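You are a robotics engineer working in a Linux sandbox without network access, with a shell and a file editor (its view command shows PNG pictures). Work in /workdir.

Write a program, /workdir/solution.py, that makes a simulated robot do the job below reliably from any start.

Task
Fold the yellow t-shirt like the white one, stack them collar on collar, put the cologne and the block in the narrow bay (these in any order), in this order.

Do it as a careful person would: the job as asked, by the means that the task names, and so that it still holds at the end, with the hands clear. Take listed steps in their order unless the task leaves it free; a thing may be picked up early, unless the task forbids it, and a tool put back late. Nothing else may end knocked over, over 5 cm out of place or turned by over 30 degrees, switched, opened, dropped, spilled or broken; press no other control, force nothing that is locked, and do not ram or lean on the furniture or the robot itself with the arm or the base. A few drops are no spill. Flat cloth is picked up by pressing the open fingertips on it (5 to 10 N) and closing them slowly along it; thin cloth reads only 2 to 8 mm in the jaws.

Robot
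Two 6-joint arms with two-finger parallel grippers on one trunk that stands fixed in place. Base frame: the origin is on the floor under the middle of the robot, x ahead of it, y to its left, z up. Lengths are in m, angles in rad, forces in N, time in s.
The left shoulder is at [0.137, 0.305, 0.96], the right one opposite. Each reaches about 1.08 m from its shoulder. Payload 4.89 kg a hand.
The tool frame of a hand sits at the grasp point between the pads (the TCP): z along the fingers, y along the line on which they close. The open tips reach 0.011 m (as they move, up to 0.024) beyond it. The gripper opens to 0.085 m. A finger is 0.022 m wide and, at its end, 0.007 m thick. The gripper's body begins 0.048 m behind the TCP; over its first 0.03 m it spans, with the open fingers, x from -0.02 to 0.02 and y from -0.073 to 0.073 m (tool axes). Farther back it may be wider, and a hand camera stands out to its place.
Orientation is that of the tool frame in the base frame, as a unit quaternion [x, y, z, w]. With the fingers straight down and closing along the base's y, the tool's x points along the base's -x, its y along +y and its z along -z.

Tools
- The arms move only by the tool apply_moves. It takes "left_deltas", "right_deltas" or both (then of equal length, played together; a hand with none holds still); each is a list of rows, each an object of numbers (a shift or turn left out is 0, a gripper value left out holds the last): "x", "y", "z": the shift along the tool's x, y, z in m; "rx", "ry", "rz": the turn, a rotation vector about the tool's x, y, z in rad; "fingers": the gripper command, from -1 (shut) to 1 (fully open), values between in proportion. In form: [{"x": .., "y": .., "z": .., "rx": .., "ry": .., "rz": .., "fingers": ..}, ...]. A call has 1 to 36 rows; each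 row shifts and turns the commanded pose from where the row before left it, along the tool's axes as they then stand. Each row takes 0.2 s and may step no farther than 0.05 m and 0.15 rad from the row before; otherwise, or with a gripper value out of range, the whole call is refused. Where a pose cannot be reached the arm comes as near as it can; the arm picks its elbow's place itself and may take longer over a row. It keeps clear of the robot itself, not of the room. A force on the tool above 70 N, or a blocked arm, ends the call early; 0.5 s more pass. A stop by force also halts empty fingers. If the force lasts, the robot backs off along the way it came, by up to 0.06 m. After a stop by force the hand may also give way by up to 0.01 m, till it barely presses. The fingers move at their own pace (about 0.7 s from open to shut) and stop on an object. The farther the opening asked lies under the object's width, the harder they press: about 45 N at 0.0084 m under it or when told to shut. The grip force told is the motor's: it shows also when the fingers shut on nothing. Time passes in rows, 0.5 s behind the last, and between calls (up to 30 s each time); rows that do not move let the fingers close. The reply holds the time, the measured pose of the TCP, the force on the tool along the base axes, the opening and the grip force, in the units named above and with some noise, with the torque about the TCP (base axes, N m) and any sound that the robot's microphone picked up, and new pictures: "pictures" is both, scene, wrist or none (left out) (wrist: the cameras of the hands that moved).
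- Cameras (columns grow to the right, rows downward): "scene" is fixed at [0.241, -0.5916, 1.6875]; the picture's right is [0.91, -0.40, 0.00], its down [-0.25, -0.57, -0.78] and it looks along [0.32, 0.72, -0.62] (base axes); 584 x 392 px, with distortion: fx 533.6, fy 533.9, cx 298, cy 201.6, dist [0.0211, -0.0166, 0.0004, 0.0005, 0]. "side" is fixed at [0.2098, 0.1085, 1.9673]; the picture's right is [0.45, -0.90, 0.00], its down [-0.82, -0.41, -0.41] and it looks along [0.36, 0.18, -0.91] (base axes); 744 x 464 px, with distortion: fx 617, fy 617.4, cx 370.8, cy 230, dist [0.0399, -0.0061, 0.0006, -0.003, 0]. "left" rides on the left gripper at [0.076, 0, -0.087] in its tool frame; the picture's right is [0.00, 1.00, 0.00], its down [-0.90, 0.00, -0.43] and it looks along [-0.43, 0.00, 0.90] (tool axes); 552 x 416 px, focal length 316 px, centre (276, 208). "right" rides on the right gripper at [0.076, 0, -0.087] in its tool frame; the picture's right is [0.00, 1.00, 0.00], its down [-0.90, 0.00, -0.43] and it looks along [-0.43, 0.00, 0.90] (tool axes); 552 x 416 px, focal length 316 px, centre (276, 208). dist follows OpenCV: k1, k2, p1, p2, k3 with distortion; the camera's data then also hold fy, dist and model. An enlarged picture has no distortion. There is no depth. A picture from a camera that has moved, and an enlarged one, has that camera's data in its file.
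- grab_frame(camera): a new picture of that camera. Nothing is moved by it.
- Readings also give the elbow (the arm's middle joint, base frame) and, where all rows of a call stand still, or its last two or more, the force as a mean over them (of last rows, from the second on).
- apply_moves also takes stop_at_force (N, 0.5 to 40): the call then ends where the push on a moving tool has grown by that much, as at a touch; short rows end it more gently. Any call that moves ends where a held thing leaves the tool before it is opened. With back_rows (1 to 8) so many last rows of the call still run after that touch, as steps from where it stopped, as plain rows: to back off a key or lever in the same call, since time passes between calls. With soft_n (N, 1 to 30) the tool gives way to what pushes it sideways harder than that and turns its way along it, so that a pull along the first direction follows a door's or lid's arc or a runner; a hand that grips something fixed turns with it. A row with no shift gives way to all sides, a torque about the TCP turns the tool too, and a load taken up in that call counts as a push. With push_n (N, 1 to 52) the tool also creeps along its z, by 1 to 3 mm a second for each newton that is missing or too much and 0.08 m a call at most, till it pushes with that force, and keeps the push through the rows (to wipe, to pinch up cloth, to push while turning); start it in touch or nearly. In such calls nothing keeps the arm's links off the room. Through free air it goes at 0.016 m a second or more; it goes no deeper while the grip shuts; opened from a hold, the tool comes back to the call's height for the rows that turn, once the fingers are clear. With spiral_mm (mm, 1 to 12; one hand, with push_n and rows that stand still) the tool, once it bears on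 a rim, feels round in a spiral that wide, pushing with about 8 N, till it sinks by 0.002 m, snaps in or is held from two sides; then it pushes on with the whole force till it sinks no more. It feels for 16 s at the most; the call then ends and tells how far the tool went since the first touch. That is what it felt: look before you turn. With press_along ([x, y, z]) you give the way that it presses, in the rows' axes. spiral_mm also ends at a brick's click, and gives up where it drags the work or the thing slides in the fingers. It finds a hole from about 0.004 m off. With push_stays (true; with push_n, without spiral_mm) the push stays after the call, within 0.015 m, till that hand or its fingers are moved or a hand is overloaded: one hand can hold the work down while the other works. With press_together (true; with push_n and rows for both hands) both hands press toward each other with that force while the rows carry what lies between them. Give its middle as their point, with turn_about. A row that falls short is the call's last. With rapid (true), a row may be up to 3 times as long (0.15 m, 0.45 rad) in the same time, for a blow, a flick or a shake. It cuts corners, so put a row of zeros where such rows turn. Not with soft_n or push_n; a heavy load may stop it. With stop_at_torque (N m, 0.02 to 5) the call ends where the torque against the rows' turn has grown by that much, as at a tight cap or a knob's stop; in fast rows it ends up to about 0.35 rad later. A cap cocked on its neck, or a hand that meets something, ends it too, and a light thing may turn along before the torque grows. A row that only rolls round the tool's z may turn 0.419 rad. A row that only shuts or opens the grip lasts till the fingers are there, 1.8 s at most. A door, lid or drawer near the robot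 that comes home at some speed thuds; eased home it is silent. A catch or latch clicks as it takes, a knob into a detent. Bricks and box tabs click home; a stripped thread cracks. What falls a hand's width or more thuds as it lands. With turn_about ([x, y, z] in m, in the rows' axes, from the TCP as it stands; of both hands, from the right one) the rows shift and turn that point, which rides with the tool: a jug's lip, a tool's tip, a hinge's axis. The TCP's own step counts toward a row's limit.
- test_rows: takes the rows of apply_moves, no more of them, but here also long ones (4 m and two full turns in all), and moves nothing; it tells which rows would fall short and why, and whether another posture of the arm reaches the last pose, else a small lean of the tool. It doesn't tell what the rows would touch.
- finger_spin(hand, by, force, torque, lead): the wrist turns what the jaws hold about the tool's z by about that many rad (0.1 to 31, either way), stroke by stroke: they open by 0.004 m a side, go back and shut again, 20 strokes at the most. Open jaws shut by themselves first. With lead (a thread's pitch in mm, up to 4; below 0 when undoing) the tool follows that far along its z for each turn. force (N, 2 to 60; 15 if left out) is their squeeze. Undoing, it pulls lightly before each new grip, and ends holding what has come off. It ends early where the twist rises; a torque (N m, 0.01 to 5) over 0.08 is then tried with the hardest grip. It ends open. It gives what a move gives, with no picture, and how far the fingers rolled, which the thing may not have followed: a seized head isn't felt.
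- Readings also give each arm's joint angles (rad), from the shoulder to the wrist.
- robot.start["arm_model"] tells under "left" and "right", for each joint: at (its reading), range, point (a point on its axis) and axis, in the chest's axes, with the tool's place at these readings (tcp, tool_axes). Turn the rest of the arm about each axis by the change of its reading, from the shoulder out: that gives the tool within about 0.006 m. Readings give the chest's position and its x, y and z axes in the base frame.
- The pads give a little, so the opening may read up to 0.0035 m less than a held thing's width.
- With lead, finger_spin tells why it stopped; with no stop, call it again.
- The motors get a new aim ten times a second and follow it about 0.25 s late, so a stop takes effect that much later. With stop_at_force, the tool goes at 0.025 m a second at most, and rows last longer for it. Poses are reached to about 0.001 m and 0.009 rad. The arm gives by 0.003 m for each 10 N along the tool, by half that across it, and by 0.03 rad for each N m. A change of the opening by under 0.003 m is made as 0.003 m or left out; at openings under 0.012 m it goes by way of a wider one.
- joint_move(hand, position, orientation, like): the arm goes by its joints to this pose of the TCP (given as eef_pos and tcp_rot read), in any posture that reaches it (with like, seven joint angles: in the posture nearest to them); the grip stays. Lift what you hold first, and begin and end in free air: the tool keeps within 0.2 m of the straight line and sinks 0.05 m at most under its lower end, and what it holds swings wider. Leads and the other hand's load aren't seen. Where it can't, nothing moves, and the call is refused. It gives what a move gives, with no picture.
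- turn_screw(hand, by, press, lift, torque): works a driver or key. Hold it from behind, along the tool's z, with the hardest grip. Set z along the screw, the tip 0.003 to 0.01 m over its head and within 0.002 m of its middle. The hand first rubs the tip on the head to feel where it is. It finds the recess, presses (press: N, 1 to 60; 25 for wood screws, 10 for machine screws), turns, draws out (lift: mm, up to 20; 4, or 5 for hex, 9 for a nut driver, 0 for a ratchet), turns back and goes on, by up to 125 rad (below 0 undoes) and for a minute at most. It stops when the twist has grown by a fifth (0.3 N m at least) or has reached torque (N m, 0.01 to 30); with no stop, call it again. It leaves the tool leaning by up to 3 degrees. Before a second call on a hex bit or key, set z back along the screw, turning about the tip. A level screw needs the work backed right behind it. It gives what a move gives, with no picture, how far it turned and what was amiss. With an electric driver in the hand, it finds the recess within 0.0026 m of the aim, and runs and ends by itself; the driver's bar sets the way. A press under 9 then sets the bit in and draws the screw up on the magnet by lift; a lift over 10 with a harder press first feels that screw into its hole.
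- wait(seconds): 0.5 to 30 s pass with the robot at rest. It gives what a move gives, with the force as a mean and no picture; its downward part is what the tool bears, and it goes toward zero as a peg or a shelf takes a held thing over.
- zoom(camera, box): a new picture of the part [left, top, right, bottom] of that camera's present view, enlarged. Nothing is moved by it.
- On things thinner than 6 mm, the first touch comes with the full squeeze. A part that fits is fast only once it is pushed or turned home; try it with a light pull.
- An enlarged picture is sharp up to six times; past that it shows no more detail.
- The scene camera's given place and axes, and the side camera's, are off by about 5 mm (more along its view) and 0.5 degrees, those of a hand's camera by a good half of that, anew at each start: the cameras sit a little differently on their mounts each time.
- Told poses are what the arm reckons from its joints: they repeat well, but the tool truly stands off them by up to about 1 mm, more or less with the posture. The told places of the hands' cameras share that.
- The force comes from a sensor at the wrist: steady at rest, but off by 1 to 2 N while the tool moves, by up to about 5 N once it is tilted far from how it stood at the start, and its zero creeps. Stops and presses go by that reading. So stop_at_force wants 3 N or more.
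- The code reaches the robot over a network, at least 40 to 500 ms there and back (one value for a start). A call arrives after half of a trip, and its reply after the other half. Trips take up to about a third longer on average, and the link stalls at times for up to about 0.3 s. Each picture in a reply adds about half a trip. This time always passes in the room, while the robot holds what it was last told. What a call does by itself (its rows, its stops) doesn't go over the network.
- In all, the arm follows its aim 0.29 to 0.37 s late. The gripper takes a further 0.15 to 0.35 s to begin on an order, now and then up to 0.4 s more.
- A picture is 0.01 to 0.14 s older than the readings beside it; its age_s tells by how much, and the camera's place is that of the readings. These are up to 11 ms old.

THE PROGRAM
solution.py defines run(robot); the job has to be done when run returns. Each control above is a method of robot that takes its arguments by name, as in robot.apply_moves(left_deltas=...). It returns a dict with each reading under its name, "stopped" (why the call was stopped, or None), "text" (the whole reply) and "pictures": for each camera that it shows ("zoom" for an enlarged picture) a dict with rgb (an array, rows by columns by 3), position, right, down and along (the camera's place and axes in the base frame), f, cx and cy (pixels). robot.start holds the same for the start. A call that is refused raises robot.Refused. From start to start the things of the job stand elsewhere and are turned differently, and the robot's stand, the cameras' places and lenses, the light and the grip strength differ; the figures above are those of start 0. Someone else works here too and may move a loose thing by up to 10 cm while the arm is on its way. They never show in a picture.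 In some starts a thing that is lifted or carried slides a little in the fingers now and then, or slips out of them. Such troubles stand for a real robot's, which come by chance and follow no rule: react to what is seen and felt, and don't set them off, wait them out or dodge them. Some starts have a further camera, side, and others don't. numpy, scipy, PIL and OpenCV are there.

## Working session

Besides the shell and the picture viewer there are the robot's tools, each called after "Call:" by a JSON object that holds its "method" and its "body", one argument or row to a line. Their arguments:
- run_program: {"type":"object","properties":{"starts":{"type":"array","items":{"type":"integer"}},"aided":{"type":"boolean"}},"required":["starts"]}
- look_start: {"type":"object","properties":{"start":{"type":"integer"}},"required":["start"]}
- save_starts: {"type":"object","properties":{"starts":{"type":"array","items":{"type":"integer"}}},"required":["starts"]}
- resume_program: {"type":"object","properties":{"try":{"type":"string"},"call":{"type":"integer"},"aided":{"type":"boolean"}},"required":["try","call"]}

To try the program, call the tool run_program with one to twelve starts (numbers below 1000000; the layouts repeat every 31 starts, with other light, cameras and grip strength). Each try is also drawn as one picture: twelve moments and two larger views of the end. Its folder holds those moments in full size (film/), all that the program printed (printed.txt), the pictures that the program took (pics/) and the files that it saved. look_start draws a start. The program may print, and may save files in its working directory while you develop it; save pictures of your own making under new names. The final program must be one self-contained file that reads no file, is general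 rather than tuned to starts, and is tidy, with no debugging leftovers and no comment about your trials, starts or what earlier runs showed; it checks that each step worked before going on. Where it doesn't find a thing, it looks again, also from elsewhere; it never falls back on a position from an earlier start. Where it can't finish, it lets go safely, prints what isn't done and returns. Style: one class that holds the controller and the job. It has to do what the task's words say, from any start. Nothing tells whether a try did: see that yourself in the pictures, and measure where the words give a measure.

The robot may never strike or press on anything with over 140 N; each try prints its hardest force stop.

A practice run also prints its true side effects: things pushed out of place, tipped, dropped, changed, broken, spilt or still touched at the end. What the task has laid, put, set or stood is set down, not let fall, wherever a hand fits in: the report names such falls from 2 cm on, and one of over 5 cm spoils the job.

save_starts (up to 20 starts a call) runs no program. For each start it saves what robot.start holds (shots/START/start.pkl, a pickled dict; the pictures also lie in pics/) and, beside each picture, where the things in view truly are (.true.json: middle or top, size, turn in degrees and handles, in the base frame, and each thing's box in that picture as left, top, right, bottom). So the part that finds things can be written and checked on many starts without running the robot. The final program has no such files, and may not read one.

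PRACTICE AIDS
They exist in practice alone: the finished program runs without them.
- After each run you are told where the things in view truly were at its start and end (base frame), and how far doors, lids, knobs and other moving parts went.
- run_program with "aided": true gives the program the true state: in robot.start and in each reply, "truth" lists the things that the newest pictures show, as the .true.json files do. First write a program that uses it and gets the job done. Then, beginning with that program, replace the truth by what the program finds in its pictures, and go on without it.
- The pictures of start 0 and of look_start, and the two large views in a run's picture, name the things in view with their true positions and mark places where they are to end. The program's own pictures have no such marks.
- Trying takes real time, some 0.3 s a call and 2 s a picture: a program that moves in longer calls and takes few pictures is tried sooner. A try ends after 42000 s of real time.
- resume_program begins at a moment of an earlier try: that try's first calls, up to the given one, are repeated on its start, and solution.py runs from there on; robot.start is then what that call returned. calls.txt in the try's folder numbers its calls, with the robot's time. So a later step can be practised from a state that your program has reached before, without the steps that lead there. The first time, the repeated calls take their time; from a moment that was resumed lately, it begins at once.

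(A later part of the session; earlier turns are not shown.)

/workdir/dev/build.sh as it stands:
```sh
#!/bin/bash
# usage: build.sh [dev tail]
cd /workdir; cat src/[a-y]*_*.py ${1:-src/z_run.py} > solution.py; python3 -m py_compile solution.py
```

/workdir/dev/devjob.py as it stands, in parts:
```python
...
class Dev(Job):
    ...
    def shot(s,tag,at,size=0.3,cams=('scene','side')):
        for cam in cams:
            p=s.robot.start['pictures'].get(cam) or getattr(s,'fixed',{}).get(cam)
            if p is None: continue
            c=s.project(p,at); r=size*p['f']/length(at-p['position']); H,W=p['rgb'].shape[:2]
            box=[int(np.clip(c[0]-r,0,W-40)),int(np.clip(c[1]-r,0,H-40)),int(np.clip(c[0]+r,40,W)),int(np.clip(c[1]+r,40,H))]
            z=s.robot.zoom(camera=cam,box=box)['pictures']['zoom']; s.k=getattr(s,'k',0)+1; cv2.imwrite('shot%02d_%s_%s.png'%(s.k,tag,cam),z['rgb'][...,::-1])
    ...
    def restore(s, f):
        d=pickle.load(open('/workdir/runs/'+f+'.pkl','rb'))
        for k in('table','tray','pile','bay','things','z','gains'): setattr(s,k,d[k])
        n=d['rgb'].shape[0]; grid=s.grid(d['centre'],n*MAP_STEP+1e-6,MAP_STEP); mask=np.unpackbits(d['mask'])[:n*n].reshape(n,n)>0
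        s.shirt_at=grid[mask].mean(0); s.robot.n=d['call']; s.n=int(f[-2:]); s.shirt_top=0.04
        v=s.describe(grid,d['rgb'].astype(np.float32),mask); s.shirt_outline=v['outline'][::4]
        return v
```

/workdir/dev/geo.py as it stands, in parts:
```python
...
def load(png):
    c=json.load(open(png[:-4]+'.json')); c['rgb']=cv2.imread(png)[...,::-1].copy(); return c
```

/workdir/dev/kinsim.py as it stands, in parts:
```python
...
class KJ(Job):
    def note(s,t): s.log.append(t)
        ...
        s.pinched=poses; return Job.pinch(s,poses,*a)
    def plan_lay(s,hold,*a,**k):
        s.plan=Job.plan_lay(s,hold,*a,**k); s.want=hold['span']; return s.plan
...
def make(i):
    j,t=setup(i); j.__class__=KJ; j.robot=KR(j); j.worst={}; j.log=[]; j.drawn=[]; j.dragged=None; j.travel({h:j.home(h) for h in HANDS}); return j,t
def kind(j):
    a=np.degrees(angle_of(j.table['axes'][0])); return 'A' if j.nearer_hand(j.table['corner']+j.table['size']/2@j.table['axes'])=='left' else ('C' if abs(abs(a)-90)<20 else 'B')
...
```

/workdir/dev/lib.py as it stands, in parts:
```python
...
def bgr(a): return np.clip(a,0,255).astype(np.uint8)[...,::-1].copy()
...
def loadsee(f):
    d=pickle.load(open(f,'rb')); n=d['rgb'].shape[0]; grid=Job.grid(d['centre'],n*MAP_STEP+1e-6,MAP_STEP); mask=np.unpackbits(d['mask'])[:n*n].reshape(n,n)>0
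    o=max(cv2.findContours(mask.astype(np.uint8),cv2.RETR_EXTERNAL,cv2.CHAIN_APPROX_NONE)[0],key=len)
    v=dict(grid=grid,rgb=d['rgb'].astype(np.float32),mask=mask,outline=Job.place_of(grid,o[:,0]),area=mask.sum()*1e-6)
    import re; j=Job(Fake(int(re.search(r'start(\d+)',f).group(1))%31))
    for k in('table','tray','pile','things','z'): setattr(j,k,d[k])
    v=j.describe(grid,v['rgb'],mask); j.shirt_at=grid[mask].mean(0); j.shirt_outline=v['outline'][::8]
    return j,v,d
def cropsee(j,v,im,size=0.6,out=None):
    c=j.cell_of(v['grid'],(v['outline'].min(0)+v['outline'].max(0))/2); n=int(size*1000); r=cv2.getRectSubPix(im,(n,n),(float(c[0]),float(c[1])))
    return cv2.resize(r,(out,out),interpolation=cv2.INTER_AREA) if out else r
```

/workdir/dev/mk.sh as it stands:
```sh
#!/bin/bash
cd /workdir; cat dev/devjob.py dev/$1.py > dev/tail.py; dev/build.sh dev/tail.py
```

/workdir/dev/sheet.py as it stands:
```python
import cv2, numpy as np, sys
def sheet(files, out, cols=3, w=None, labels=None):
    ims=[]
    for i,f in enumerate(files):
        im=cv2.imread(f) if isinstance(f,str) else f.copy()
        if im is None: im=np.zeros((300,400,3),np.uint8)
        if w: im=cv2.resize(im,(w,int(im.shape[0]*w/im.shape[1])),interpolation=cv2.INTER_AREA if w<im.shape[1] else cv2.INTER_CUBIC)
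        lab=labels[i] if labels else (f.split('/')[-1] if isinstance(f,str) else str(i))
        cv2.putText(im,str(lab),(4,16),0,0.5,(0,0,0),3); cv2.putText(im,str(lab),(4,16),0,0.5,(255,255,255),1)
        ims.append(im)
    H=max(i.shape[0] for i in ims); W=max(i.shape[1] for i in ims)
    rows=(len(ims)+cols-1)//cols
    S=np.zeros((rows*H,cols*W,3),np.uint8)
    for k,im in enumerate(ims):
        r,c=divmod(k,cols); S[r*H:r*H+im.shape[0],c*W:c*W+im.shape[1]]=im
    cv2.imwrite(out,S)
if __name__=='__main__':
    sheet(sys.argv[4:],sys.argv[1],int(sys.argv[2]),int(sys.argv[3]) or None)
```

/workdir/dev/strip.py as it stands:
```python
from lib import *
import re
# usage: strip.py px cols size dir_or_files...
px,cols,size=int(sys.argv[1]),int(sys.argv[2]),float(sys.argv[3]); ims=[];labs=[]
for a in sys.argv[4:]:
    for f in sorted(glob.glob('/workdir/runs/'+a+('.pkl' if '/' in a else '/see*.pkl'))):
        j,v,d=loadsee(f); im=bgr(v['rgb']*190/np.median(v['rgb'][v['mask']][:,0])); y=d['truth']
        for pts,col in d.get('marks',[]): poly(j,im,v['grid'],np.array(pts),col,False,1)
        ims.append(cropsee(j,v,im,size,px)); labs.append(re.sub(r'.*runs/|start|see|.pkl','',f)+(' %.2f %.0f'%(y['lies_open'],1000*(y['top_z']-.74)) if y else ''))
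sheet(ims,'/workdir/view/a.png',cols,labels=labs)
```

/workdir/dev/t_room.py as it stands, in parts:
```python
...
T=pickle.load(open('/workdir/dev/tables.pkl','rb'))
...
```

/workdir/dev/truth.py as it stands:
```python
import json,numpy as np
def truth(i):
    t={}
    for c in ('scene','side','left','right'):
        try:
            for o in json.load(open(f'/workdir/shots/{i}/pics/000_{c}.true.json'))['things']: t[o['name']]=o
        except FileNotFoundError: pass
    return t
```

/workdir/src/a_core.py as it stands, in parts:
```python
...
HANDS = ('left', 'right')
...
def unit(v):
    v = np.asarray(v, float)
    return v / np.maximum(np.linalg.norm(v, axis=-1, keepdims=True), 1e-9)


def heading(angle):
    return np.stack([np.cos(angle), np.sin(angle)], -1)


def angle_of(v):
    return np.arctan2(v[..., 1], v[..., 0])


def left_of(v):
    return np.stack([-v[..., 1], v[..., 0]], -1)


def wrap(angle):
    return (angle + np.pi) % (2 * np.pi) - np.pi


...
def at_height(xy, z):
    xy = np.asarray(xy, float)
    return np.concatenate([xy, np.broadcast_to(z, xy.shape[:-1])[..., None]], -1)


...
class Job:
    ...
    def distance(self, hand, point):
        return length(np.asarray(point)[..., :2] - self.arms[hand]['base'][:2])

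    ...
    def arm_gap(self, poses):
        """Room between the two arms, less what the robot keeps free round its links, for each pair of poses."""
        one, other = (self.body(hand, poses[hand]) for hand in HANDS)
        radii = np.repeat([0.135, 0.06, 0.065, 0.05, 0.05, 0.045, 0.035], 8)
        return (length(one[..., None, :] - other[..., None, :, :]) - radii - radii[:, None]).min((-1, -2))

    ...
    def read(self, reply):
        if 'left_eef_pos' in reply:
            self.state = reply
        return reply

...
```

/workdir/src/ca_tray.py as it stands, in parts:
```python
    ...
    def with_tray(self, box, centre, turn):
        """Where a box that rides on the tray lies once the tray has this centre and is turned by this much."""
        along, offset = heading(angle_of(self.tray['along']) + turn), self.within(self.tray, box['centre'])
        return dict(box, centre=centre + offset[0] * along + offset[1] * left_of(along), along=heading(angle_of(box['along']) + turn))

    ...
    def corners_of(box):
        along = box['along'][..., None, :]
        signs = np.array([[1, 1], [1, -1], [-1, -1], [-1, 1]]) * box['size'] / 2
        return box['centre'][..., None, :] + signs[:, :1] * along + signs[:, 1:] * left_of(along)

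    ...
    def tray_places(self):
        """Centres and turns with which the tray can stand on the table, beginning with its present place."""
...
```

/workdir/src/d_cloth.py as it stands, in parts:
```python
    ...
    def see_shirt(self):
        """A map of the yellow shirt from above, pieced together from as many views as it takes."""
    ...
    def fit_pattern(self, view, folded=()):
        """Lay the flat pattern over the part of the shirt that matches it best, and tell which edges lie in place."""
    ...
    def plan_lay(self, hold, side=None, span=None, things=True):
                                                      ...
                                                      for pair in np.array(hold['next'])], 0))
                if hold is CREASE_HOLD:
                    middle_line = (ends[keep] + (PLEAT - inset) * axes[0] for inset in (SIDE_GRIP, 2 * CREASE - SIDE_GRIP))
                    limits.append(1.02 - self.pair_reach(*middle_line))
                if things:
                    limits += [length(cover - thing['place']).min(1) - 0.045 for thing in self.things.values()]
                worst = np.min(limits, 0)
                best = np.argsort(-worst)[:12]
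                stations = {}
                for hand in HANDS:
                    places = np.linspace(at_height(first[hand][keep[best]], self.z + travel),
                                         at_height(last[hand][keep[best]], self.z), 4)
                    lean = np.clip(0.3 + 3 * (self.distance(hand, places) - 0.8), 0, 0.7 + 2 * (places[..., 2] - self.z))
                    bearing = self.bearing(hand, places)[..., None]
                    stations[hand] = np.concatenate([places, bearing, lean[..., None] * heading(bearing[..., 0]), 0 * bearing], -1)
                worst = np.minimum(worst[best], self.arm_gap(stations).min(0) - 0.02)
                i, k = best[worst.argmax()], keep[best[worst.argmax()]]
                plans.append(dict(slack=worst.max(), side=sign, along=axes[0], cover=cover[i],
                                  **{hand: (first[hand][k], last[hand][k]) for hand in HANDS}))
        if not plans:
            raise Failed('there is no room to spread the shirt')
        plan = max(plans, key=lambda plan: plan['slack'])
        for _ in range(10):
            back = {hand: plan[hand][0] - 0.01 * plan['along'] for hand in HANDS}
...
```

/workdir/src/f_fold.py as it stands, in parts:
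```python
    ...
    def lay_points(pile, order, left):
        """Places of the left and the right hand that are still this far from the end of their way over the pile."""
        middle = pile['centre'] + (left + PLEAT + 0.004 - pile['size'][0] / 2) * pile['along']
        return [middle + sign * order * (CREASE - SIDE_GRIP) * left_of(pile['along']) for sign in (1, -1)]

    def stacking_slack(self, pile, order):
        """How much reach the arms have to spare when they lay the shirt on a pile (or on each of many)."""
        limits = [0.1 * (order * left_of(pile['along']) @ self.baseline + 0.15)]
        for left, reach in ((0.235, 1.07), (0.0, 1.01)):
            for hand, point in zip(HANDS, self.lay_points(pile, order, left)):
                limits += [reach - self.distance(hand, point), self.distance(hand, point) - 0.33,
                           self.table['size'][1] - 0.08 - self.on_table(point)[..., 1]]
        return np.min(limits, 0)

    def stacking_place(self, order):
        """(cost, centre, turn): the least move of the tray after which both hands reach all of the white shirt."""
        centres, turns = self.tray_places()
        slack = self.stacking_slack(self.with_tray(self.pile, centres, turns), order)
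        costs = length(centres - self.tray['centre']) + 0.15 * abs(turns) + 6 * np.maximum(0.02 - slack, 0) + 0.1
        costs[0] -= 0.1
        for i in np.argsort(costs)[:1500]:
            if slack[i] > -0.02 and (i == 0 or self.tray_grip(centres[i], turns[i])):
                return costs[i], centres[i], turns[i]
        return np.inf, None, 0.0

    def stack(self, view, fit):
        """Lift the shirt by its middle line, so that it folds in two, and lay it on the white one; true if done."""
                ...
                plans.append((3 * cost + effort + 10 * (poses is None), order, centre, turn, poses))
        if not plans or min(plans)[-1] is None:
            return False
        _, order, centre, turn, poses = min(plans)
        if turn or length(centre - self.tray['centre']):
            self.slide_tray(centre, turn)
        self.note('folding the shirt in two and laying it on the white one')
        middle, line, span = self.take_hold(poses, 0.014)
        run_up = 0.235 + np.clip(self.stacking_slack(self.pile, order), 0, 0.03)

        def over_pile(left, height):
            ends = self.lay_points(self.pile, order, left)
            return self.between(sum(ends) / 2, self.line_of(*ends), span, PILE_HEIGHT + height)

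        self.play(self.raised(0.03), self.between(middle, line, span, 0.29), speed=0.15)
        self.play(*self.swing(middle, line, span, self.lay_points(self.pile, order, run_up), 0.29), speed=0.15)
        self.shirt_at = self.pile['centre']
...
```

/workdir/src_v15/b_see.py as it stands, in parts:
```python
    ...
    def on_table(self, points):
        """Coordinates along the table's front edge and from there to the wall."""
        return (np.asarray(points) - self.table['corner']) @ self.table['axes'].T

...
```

View /workdir/view/a.png

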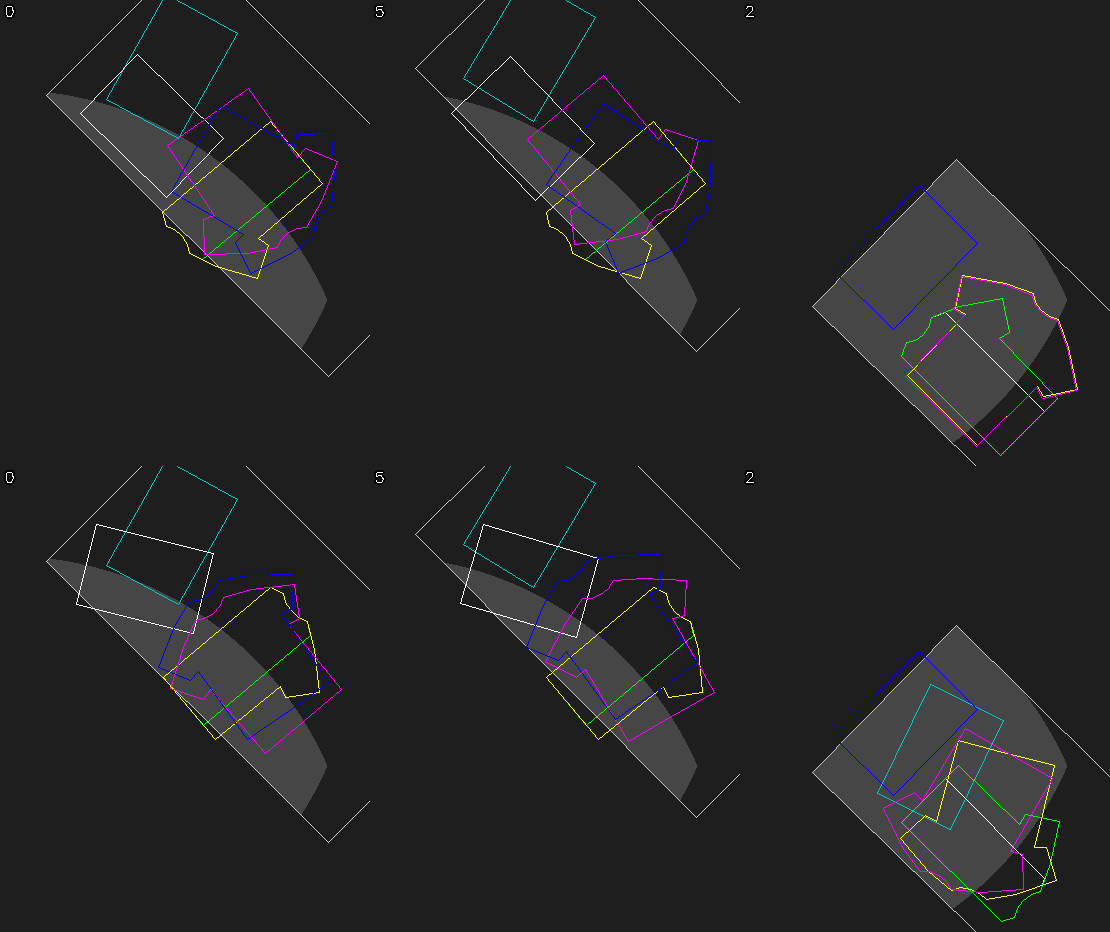

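```bash
cd /workdir; python3 - <<'E'
def sub(f,a,b,n=1):
    s=open(f).read(); assert s.count(a)>=1,(f,a); open(f,'w').write(s.replace(a,b) if n==0 else s.replace(a,b,n))
def cut(f,a,b,new):
    s=open(f).read(); i=s.index(a); k=s.index(b,i) if b else len(s); open(f,'w').write(s[:i]+new+s[k:])
A,C,D,E,F=('src/%s.py'%n for n in('a_core','c_things','d_cloth','e_open','f_fold'))
cut(D,"                stations = {}\n","                worst = np.minimum(worst[best]","""                stations = {hand: np.linspace(at_height(first[hand][keep[best]], self.z + travel),
                                              at_height(last[hand][keep[best]], self.z), 4) for hand in HANDS}
""")
sub(D,"self.arm_gap(stations).min(0) - 0.02)","self.likely_gap(stations).min(0) - 0.02)")
sub(D,"    def plan_lay(",'''    def likely_gap(self, places):
        """Room between the arms with the fingertips at these places and the hands leaning as they usually do."""
        poses = {}
        for hand, sign in zip(HANDS, (1, -1)):
            height, bearing = places[hand][..., 2:] - self.z, self.bearing(hand, places[hand])[..., None]
            lean = np.clip(0.3 + 3 * (self.distance(hand, places[hand])[..., None] - 0.8), 0, 0.7 + 2 * height)
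            inward = sign * unit(places['right'][..., :2] - places['left'][..., :2])
            poses[hand] = np.concatenate([places[hand], angle_of(inward)[..., None],
                                          lean * heading(bearing[..., 0]) + np.minimum(height, 0.15) * inward, 0 * bearing], -1)
        return self.arm_gap(poses)

    def plan_lay(''')
cut(F,"        limits = [0.1 * (order","    def stacking_place(",'''        limits, stations = [0.1 * (order * left_of(pile['along']) @ self.baseline + 0.3)], []
        for left, height, reach in ((0.235, 0.26, 1.07), (0.0, 0.045, 1.01)):
            stations.append([at_height(point, self.z + height) for point in self.lay_points(pile, order, left)])
            for hand, point in zip(HANDS, stations[-1]):
                limits += [reach - self.distance(hand, point), self.distance(hand, point) - 0.33,
                           self.table['size'][1] - 0.08 - self.on_table(point[..., :2])[..., 1]]
        slack = np.atleast_1d(np.min(limits, 0))
        near = slack > -0.02
        for points in stations if near.any() else ():
            gap = self.likely_gap({hand: point.reshape(-1, 3)[near] for hand, point in zip(HANDS, points)})
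            slack[near] = np.minimum(slack[near], gap + 0.01)
        return slack

''')
sub(F,"self.stacking_slack(self.pile, order), 0, 0.03)","self.stacking_slack(self.pile, order)[0], 0, 0.03)")
E
cd dev; cat > t_tr.py <<'E'
from kinsim import *
for i in map(int,sys.argv[1:]):
    j,t=make(i); j.shirt_at=j.tray['centre']; t0=time.time(); C,T=j.tray_places(); out=[]
    for o in (1,-1):
        s=j.stacking_slack(j.with_tray(j.pile,C,T),o); U=j.on_table(j.corners_of(j.with_tray(j.tray,C,T)))
        for m in (0,0.02):
            k=np.where(s>m,U[...,0].max(1),9).argmin(); out.append('o%+d>%.2f: n%d umax %.2f c%s rel %.0f'%(o,m,(s>m).sum(),U[k,:,0].max(),U[k].mean(0).round(2),np.degrees(wrap(angle_of(j.tray['along'])+T[k]-angle_of(j.table['axes'][1])))))
    print(i,kind(j),j.on_table(j.arms['right']['base'][:2]).round(2),' | '.join(out),'%.1fs'%(time.time()-t0))
E
python3 t_tr.py 0 1 5 17 13 2 9 11 12 6 15
```

```text
0 A [ 0.65 -0.82] o+1>0.00: n820 umax 0.48 c[0.26 0.18] rel -59 | o+1>0.02: n595 umax 0.50 c[0.32 0.16] rel -89 | o-1>0.00: n759 umax 0.57 c[0.36 0.17] rel 136 | o-1>0.02: n535 umax 0.62 c[0.4  0.18] rel 121 0.8s
1 A [ 0.77 -0.83] o+1>0.00: n661 umax 0.59 c[0.4  0.15] rel -88 | o+1>0.02: n481 umax 0.62 c[0.43 0.15] rel -88 | o-1>0.00: n613 umax 0.68 c[0.47 0.16] rel 138 | o-1>0.02: n429 umax 0.73 c[0.51 0.15] rel 123 0.5s
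5 A [ 0.71 -0.87] o+1>0.00: n381 umax 0.53 c[0.32 0.13] rel -76 | o+1>0.02: n252 umax 0.56 c[0.38 0.1 ] rel -91 | o-1>0.00: n357 umax 0.66 c[0.44 0.16] rel 119 | o-1>0.02: n243 umax 0.69 c[0.51 0.17] rel 89 0.4s
17 A [ 0.74 -0.87] o+1>0.00: n417 umax 0.56 c[0.38 0.12] rel -91 | o+1>0.02: n279 umax 0.60 c[0.42 0.11] rel -91 | o-1>0.00: n377 umax 0.69 c[0.5  0.16] rel 89 | o-1>0.02: n254 umax 0.72 c[0.5  0.14] rel 119 0.4s
13 A [ 0.68 -0.87] o+1>0.00: n404 umax 0.50 c[0.32 0.1 ] rel -92 | o+1>0.02: n270 umax 0.53 c[0.35 0.1 ] rel -92 | o-1>0.00: n378 umax 0.62 c[0.43 0.16] rel 88 | o-1>0.02: n254 umax 0.65 c[0.43 0.13] rel 118 0.4s
2 B [ 0.14 -0.43] o+1>0.00: n2767 umax 0.23 c[0.1  0.13] rel 4 | o+1>0.02: n2157 umax 0.23 c[0.1  0.13] rel 4 | o-1>0.00: n3007 umax 0.23 c[0.1  0.13] rel -176 | o-1>0.02: n2601 umax 0.23 c[0.1  0.13] rel -176 2.4s
9 B [ 0.1  -0.37] o+1>0.00: n2532 umax 0.24 c[0.09 0.16] rel 7 | o+1>0.02: n1926 umax 0.24 c[0.09 0.16] rel 7 | o-1>0.00: n2718 umax 0.24 c[0.09 0.16] rel 172 | o-1>0.02: n2275 umax 0.24 c[0.09 0.19] rel 172 2.3s
11 B [ 0.16 -0.52] o+1>0.00: n2648 umax 0.23 c[0.09 0.34] rel -5 | o+1>0.02: n2042 umax 0.23 c[0.09 0.31] rel -5 | o-1>0.00: n2865 umax 0.23 c[0.09 0.39] rel 175 | o-1>0.02: n2408 umax 0.23 c[0.09 0.39] rel 175 2.0s
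12 B [ 0.16 -0.42] o+1>0.00: n2916 umax 0.22 c[0.09 0.23] rel 0 | o+1>0.02: n2308 umax 0.22 c[0.09 0.23] rel 0 | o-1>0.00: n3162 umax 0.22 c[0.09 0.28] rel -180 | o-1>0.02: n2679 umax 0.22 c[0.09 0.28] rel -180 2.6s
6 C [ 0.74 -0.5 ] o+1>0.00: n2285 umax 0.22 c[0.1  0.13] rel -1 | o+1>0.02: n1650 umax 0.22 c[0.1  0.13] rel -1 | o-1>0.00: n2583 umax 0.28 c[0.12 0.15] rel -166 | o-1>0.02: n1962 umax 0.28 c[0.12 0.15] rel -166 1.7s
15 C [ 0.79 -0.55] o+1>0.00: n1655 umax 0.25 c[0.1  0.16] rel -9 | o+1>0.02: n1021 umax 0.27 c[0.12 0.16] rel -9 | o-1>0.00: n1991 umax 0.25 c[0.1  0.16] rel 171 | o-1>0.02: n1399 umax 0.25 c[0.1  0.16] rel 171 1.4s
```

```bash
cd /workdir; cat > dev/e12.py <<'E'
def run(robot):
    j=Dev(robot); v=j.restore('015_start6/see07'); j.fixed=pickle.load(open('/workdir/shots/6/start.pkl','rb'))['pictures']
    F=j.fit_pattern(v,(1,-1)); j.note('score %.2f'%F['score'])
    j.film=(5,1,3,4)
    try: j.note('stack %s'%j.stack(v,F))
    except Slipped: j.note('slipped')
    j.see_shirt(); j.shot('end',at_height(j.pile['centre'],j.z+0.04),0.2)
E
dev/mk.sh e12
```

```text
(no output)
```

Call:
{"method": "resume_program", "body": {
  "try": "015_start6",
  "call": 110,
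  "aided": true
}}

```text
start 6: the program ran to its end; ended at 330 s after 20 calls; force stops 0; side effects: none; picture: runs/016_start6/film.png
truly, at the start (base frame, m): yellow t-shirt middle [0.803, -0.299, 0.766], its own corners (two of the hem, then the upper outer ends) [[0.818, -0.31, 0.741], [0.8, -0.246, 0.741], [0.788, -0.206, 0.745], [0.848, -0.387, 0.741]], the middle of its top edge [0.831, -0.188, 0.741], 24% lying open; cologne middle [0.855, -0.52, 0.785], turned -45.0 degrees; narrow bay top [0.653, 0.126, 0.744], turned -1.0 degrees; block middle [0.898, -0.608, 0.76], turned -113.0 degrees; ball of jute twine middle [0.21, -0.88, 0.837], turned -162.0 degrees; teal gift tray middle [0.793, 0.124, 0.757], turned -91.0 degrees; folded white t-shirt middle [0.83, 0.124, 0.754], turned -91.0 degrees
truly, at the end (base frame, m): yellow t-shirt middle [0.835, 0.118, 0.781], its own corners (two of the hem, then the upper outer ends) [[0.902, 0.168, 0.774], [0.922, 0.028, 0.76], [0.91, 0.066, 0.776], [0.9, 0.134, 0.771]], the middle of its top edge [0.95, 0.115, 0.763], 33% lying open; cologne middle [0.794, -0.746, 0.785], turned -56.0 degrees; narrow bay top [0.653, 0.126, 0.744], turned -1.0 degrees; block middle [0.894, -0.687, 0.76], turned -110.0 degrees; folded white t-shirt middle [0.83, 0.124, 0.754], turned -91.0 degrees; teal gift tray middle [0.792, 0.124, 0.757], turned -91.0 degrees
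```

```bash
cd /workdir/runs/016_start6; cat log.txt printed.txt; ls . pics; cat > /workdir/dev/shots.py <<'E'
from lib import *
# usage: shots.py px cols run...
px,cols=int(sys.argv[1]),int(sys.argv[2]); ims=[];labs=[]
for r in sys.argv[3:]:
    for f in sorted(glob.glob(f'/workdir/runs/{r}/shot*.png')):
        im=cv2.imread(f); s=px/max(im.shape[:2]); im=cv2.resize(im,None,fx=s,fy=s,interpolation=cv2.INTER_AREA); o=np.zeros((px,px,3),np.uint8); o[:im.shape[0],:im.shape[1]]=im[:px,:px]; ims.append(o); labs.append(f.split('/')[-1][4:-4])
    for f in sorted(glob.glob(f'/workdir/runs/{r}/see*.pkl')):
        j,v,d=loadsee(f); im=bgr(v['rgb']*190/np.median(v['rgb'][v['mask']][:,0])); y=d['truth']
        ims.append(cropsee(j,v,im,max(0.36,np.ptp(v['outline'],axis=0).max()+0.05),px)); labs.append(f[-6:-4]+(' %.2f %.0f'%(y['lies_open'],1000*(y['top_z']-.74)) if y else ''))
sheet(ims,'/workdir/view/a.png',cols,labels=labs)
E
cd /workdir/dev; python3 shots.py 420 3 016_start6
```

```text
  286|   0 TEXT 1.78 times; it has an f, cx and cy of its own
  286|   0 score 0.77
  286|   1 folding the shirt in two and laying it on the white one
  304| 120   pinch l z7 t0.2 w4 F1 r z8 t0.6 w3 F2
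  324| 331 stack True
  328| 334   see08 area 0.0549 (0.33, 0.807) call 128
.:
calls.txt
film
film.png
log.txt
pics
printed.txt
see08.pkl
shot01_n5_1_scene.png
shot02_n5_3_scene.png
shot03_n5_4_scene.png
shot04_n5_5_scene.png
shot05_end_scene.png
shot06_end_side.png
solution.py

pics:
139_zoom.json
139_zoom.png
148_zoom.json
148_zoom.png
150_zoom.json
150_zoom.png
153_zoom.json
153_zoom.png
155_zoom.json
155_zoom.png
158_left.json
158_left.png
159_zoom.json
159_zoom.png
160_zoom.json
160_zoom.png
161_zoom.json
161_zoom.png
```

View /workdir/view/a.png

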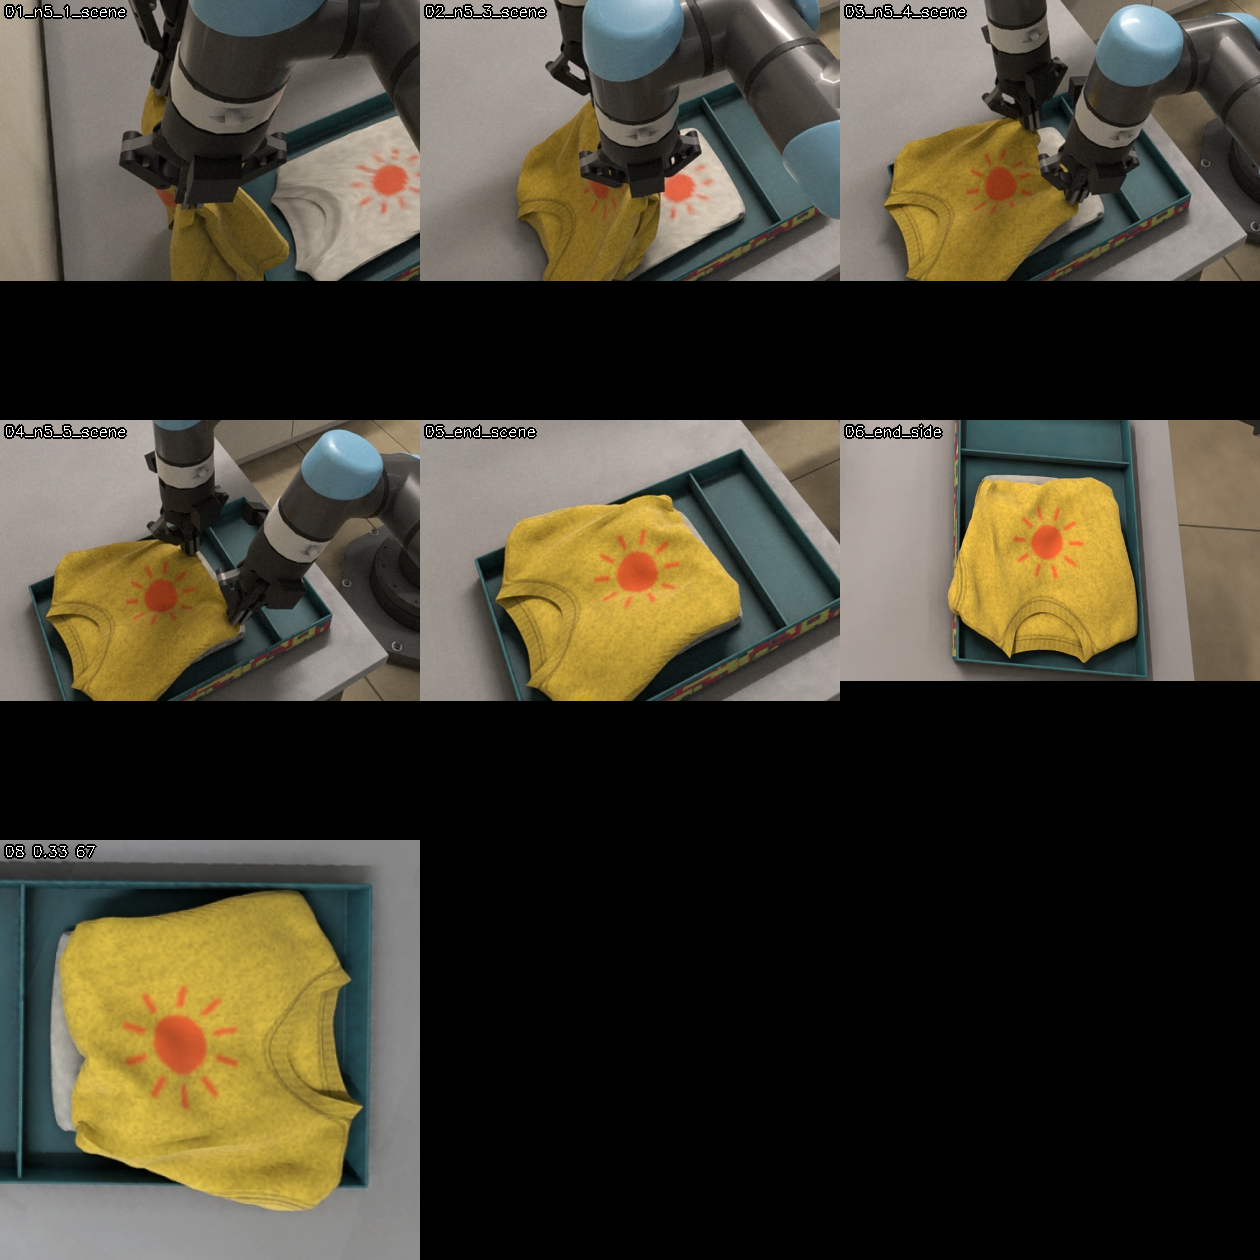

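```bash
cd /workdir/dev; cat > t_own.py <<'E'
from lib import *
for a in sys.argv[1:]:
    f,fold=a.split(':'); j,v,d=loadsee('/workdir/runs/'+f+'.pkl'); y=d['truth']
    if fold=='p': o=j.pile['centre']; A=np.array([j.pile['along'],left_of(j.pile['along'])])
    else: F=j.fit_pattern(v,eval(fold)); o,A=F['origin'],F['axes']
    P=np.array(y['own_corners']+[y['neck']]); print(f,' '.join(str(np.r_[(p[:2]-o)@A.T,p[2]-.74].round(3)) for p in P))
E
python3 t_own.py '015_start6/see05:()' '015_start6/see06:(-1,)' '015_start6/see07:(1,-1)' 016_start6/see08:p '015_start15/see07:(1,-1)' '015_start16/see06:(1,-1)'; python3 -c "
import cv2,numpy as np
a=[cv2.imread('/workdir/runs/016_start6/'+f) for f in('shot01_n5_1_scene.png','shot02_n5_3_scene.png')]; print([x.shape for x in a]); cv2.imwrite('/workdir/view/a.png',np.hstack([cv2.resize(x,(780,520)) for x in a]))"
```

```text
015_start6/see05 [-0.01   0.128  0.011] [-0.001 -0.145  0.012] [ 0.302 -0.162  0.001] [0.294 0.184 0.001] [ 0.38  -0.013  0.002]
015_start6/see06 [0.004 0.141 0.016] [ 0.01  -0.04   0.001] [0.329 0.012 0.001] [0.338 0.235 0.004] [ 0.413 -0.014  0.002]
015_start6/see07 [0.002 0.05  0.002] [ 0.013 -0.031  0.002] [0.334 0.025 0.001] [ 0.348 -0.035  0.015] [ 0.418 -0.013  0.002]
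016_start6/see08 [0.076 0.039 0.034] [ 0.096 -0.101  0.02 ] [ 0.084 -0.063  0.036] [0.074 0.005 0.031] [ 0.124 -0.014  0.023]
015_start15/see07 [0.011 0.073 0.002] [ 0.004 -0.043  0.002] [0.33  0.059 0.001] [ 0.354 -0.028  0.007] [ 0.425 -0.008  0.01 ]
015_start16/see06 [0.007 0.084 0.002] [ 0.017 -0.074  0.011] [0.332 0.052 0.001] [ 0.305 -0.011  0.005] [0.407 0.017 0.002]
[(391, 584, 3), (391, 584, 3)]
```

View /workdir/view/a.png

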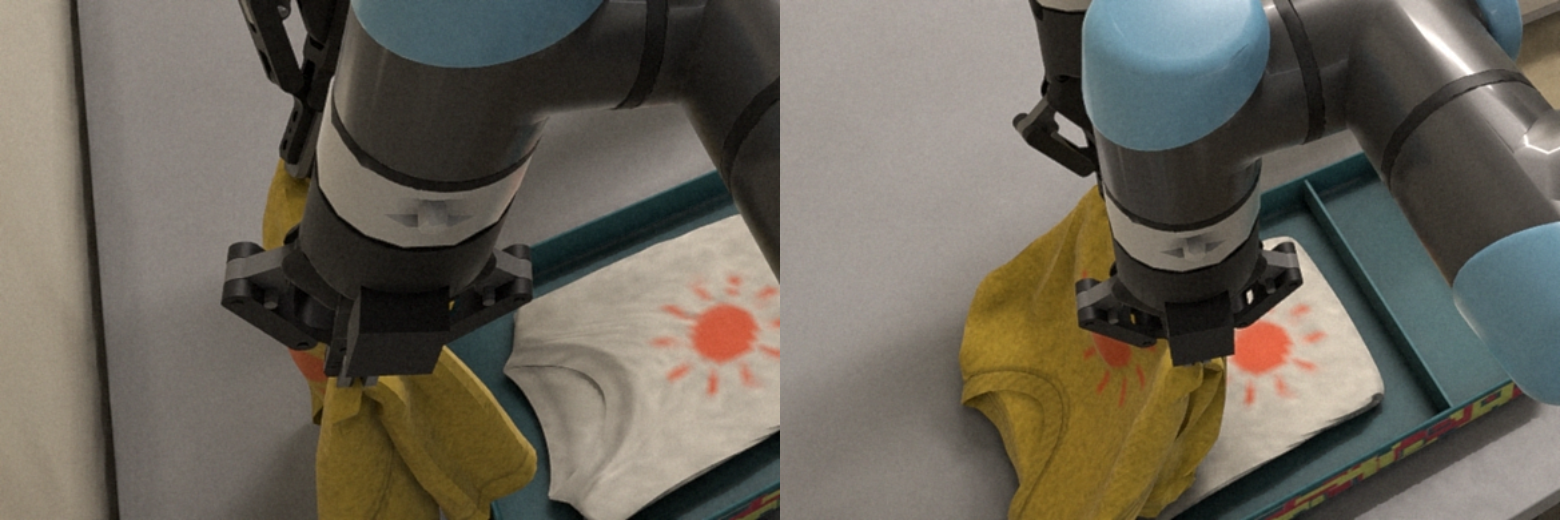

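```bash
cd /workdir/dev; for s in 0 3 7 1 20 29; do echo $s $(grep -E "see0|hanging|folding|pulling" ../runs/015_start$s/log.txt | cut -c12-40 | sed 's/hanging the shirt by//; s/area.*//' | tr '\n' ' '); done; python3 strip.py 330 5 0.6 015_start0/see03 015_start0/see04 015_start0/see05 015_start1/see04 015_start20/see04 015_start3/see04 015_start3/see05 015_start7/see05 015_start6/see04 015_start6/see05
```

```text
0 see01 see02 two corn see03 its shou see04 its hem see05 folding the first side see06 folding the second side see07 pulling the shirt within reac see08 see09 folding the shirt in two and
3 see01 see02 two corn see03 its shou see04 its hem see05 folding the first side see06
7 see01 see02 two corn see03 its shou see04 its hem see05 folding the first side see06 folding the second side see07 folding the shirt in two and see08
1 see01 see02 two corn see03 its shou pulling the shirt within reac see04 its shou see05 its shou see06 folding the first side see07 folding the second side see08 folding the shirt in two and see09
20 see01 see02 two corn see03 its shou pulling the shirt within reac see04 its shou see05 its shou see06
29 see01 see02 two corn see03 its shou see04 its shou see05 its hem see06 folding the first side see07 folding the second side see08 folding the shirt in two and see09
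```

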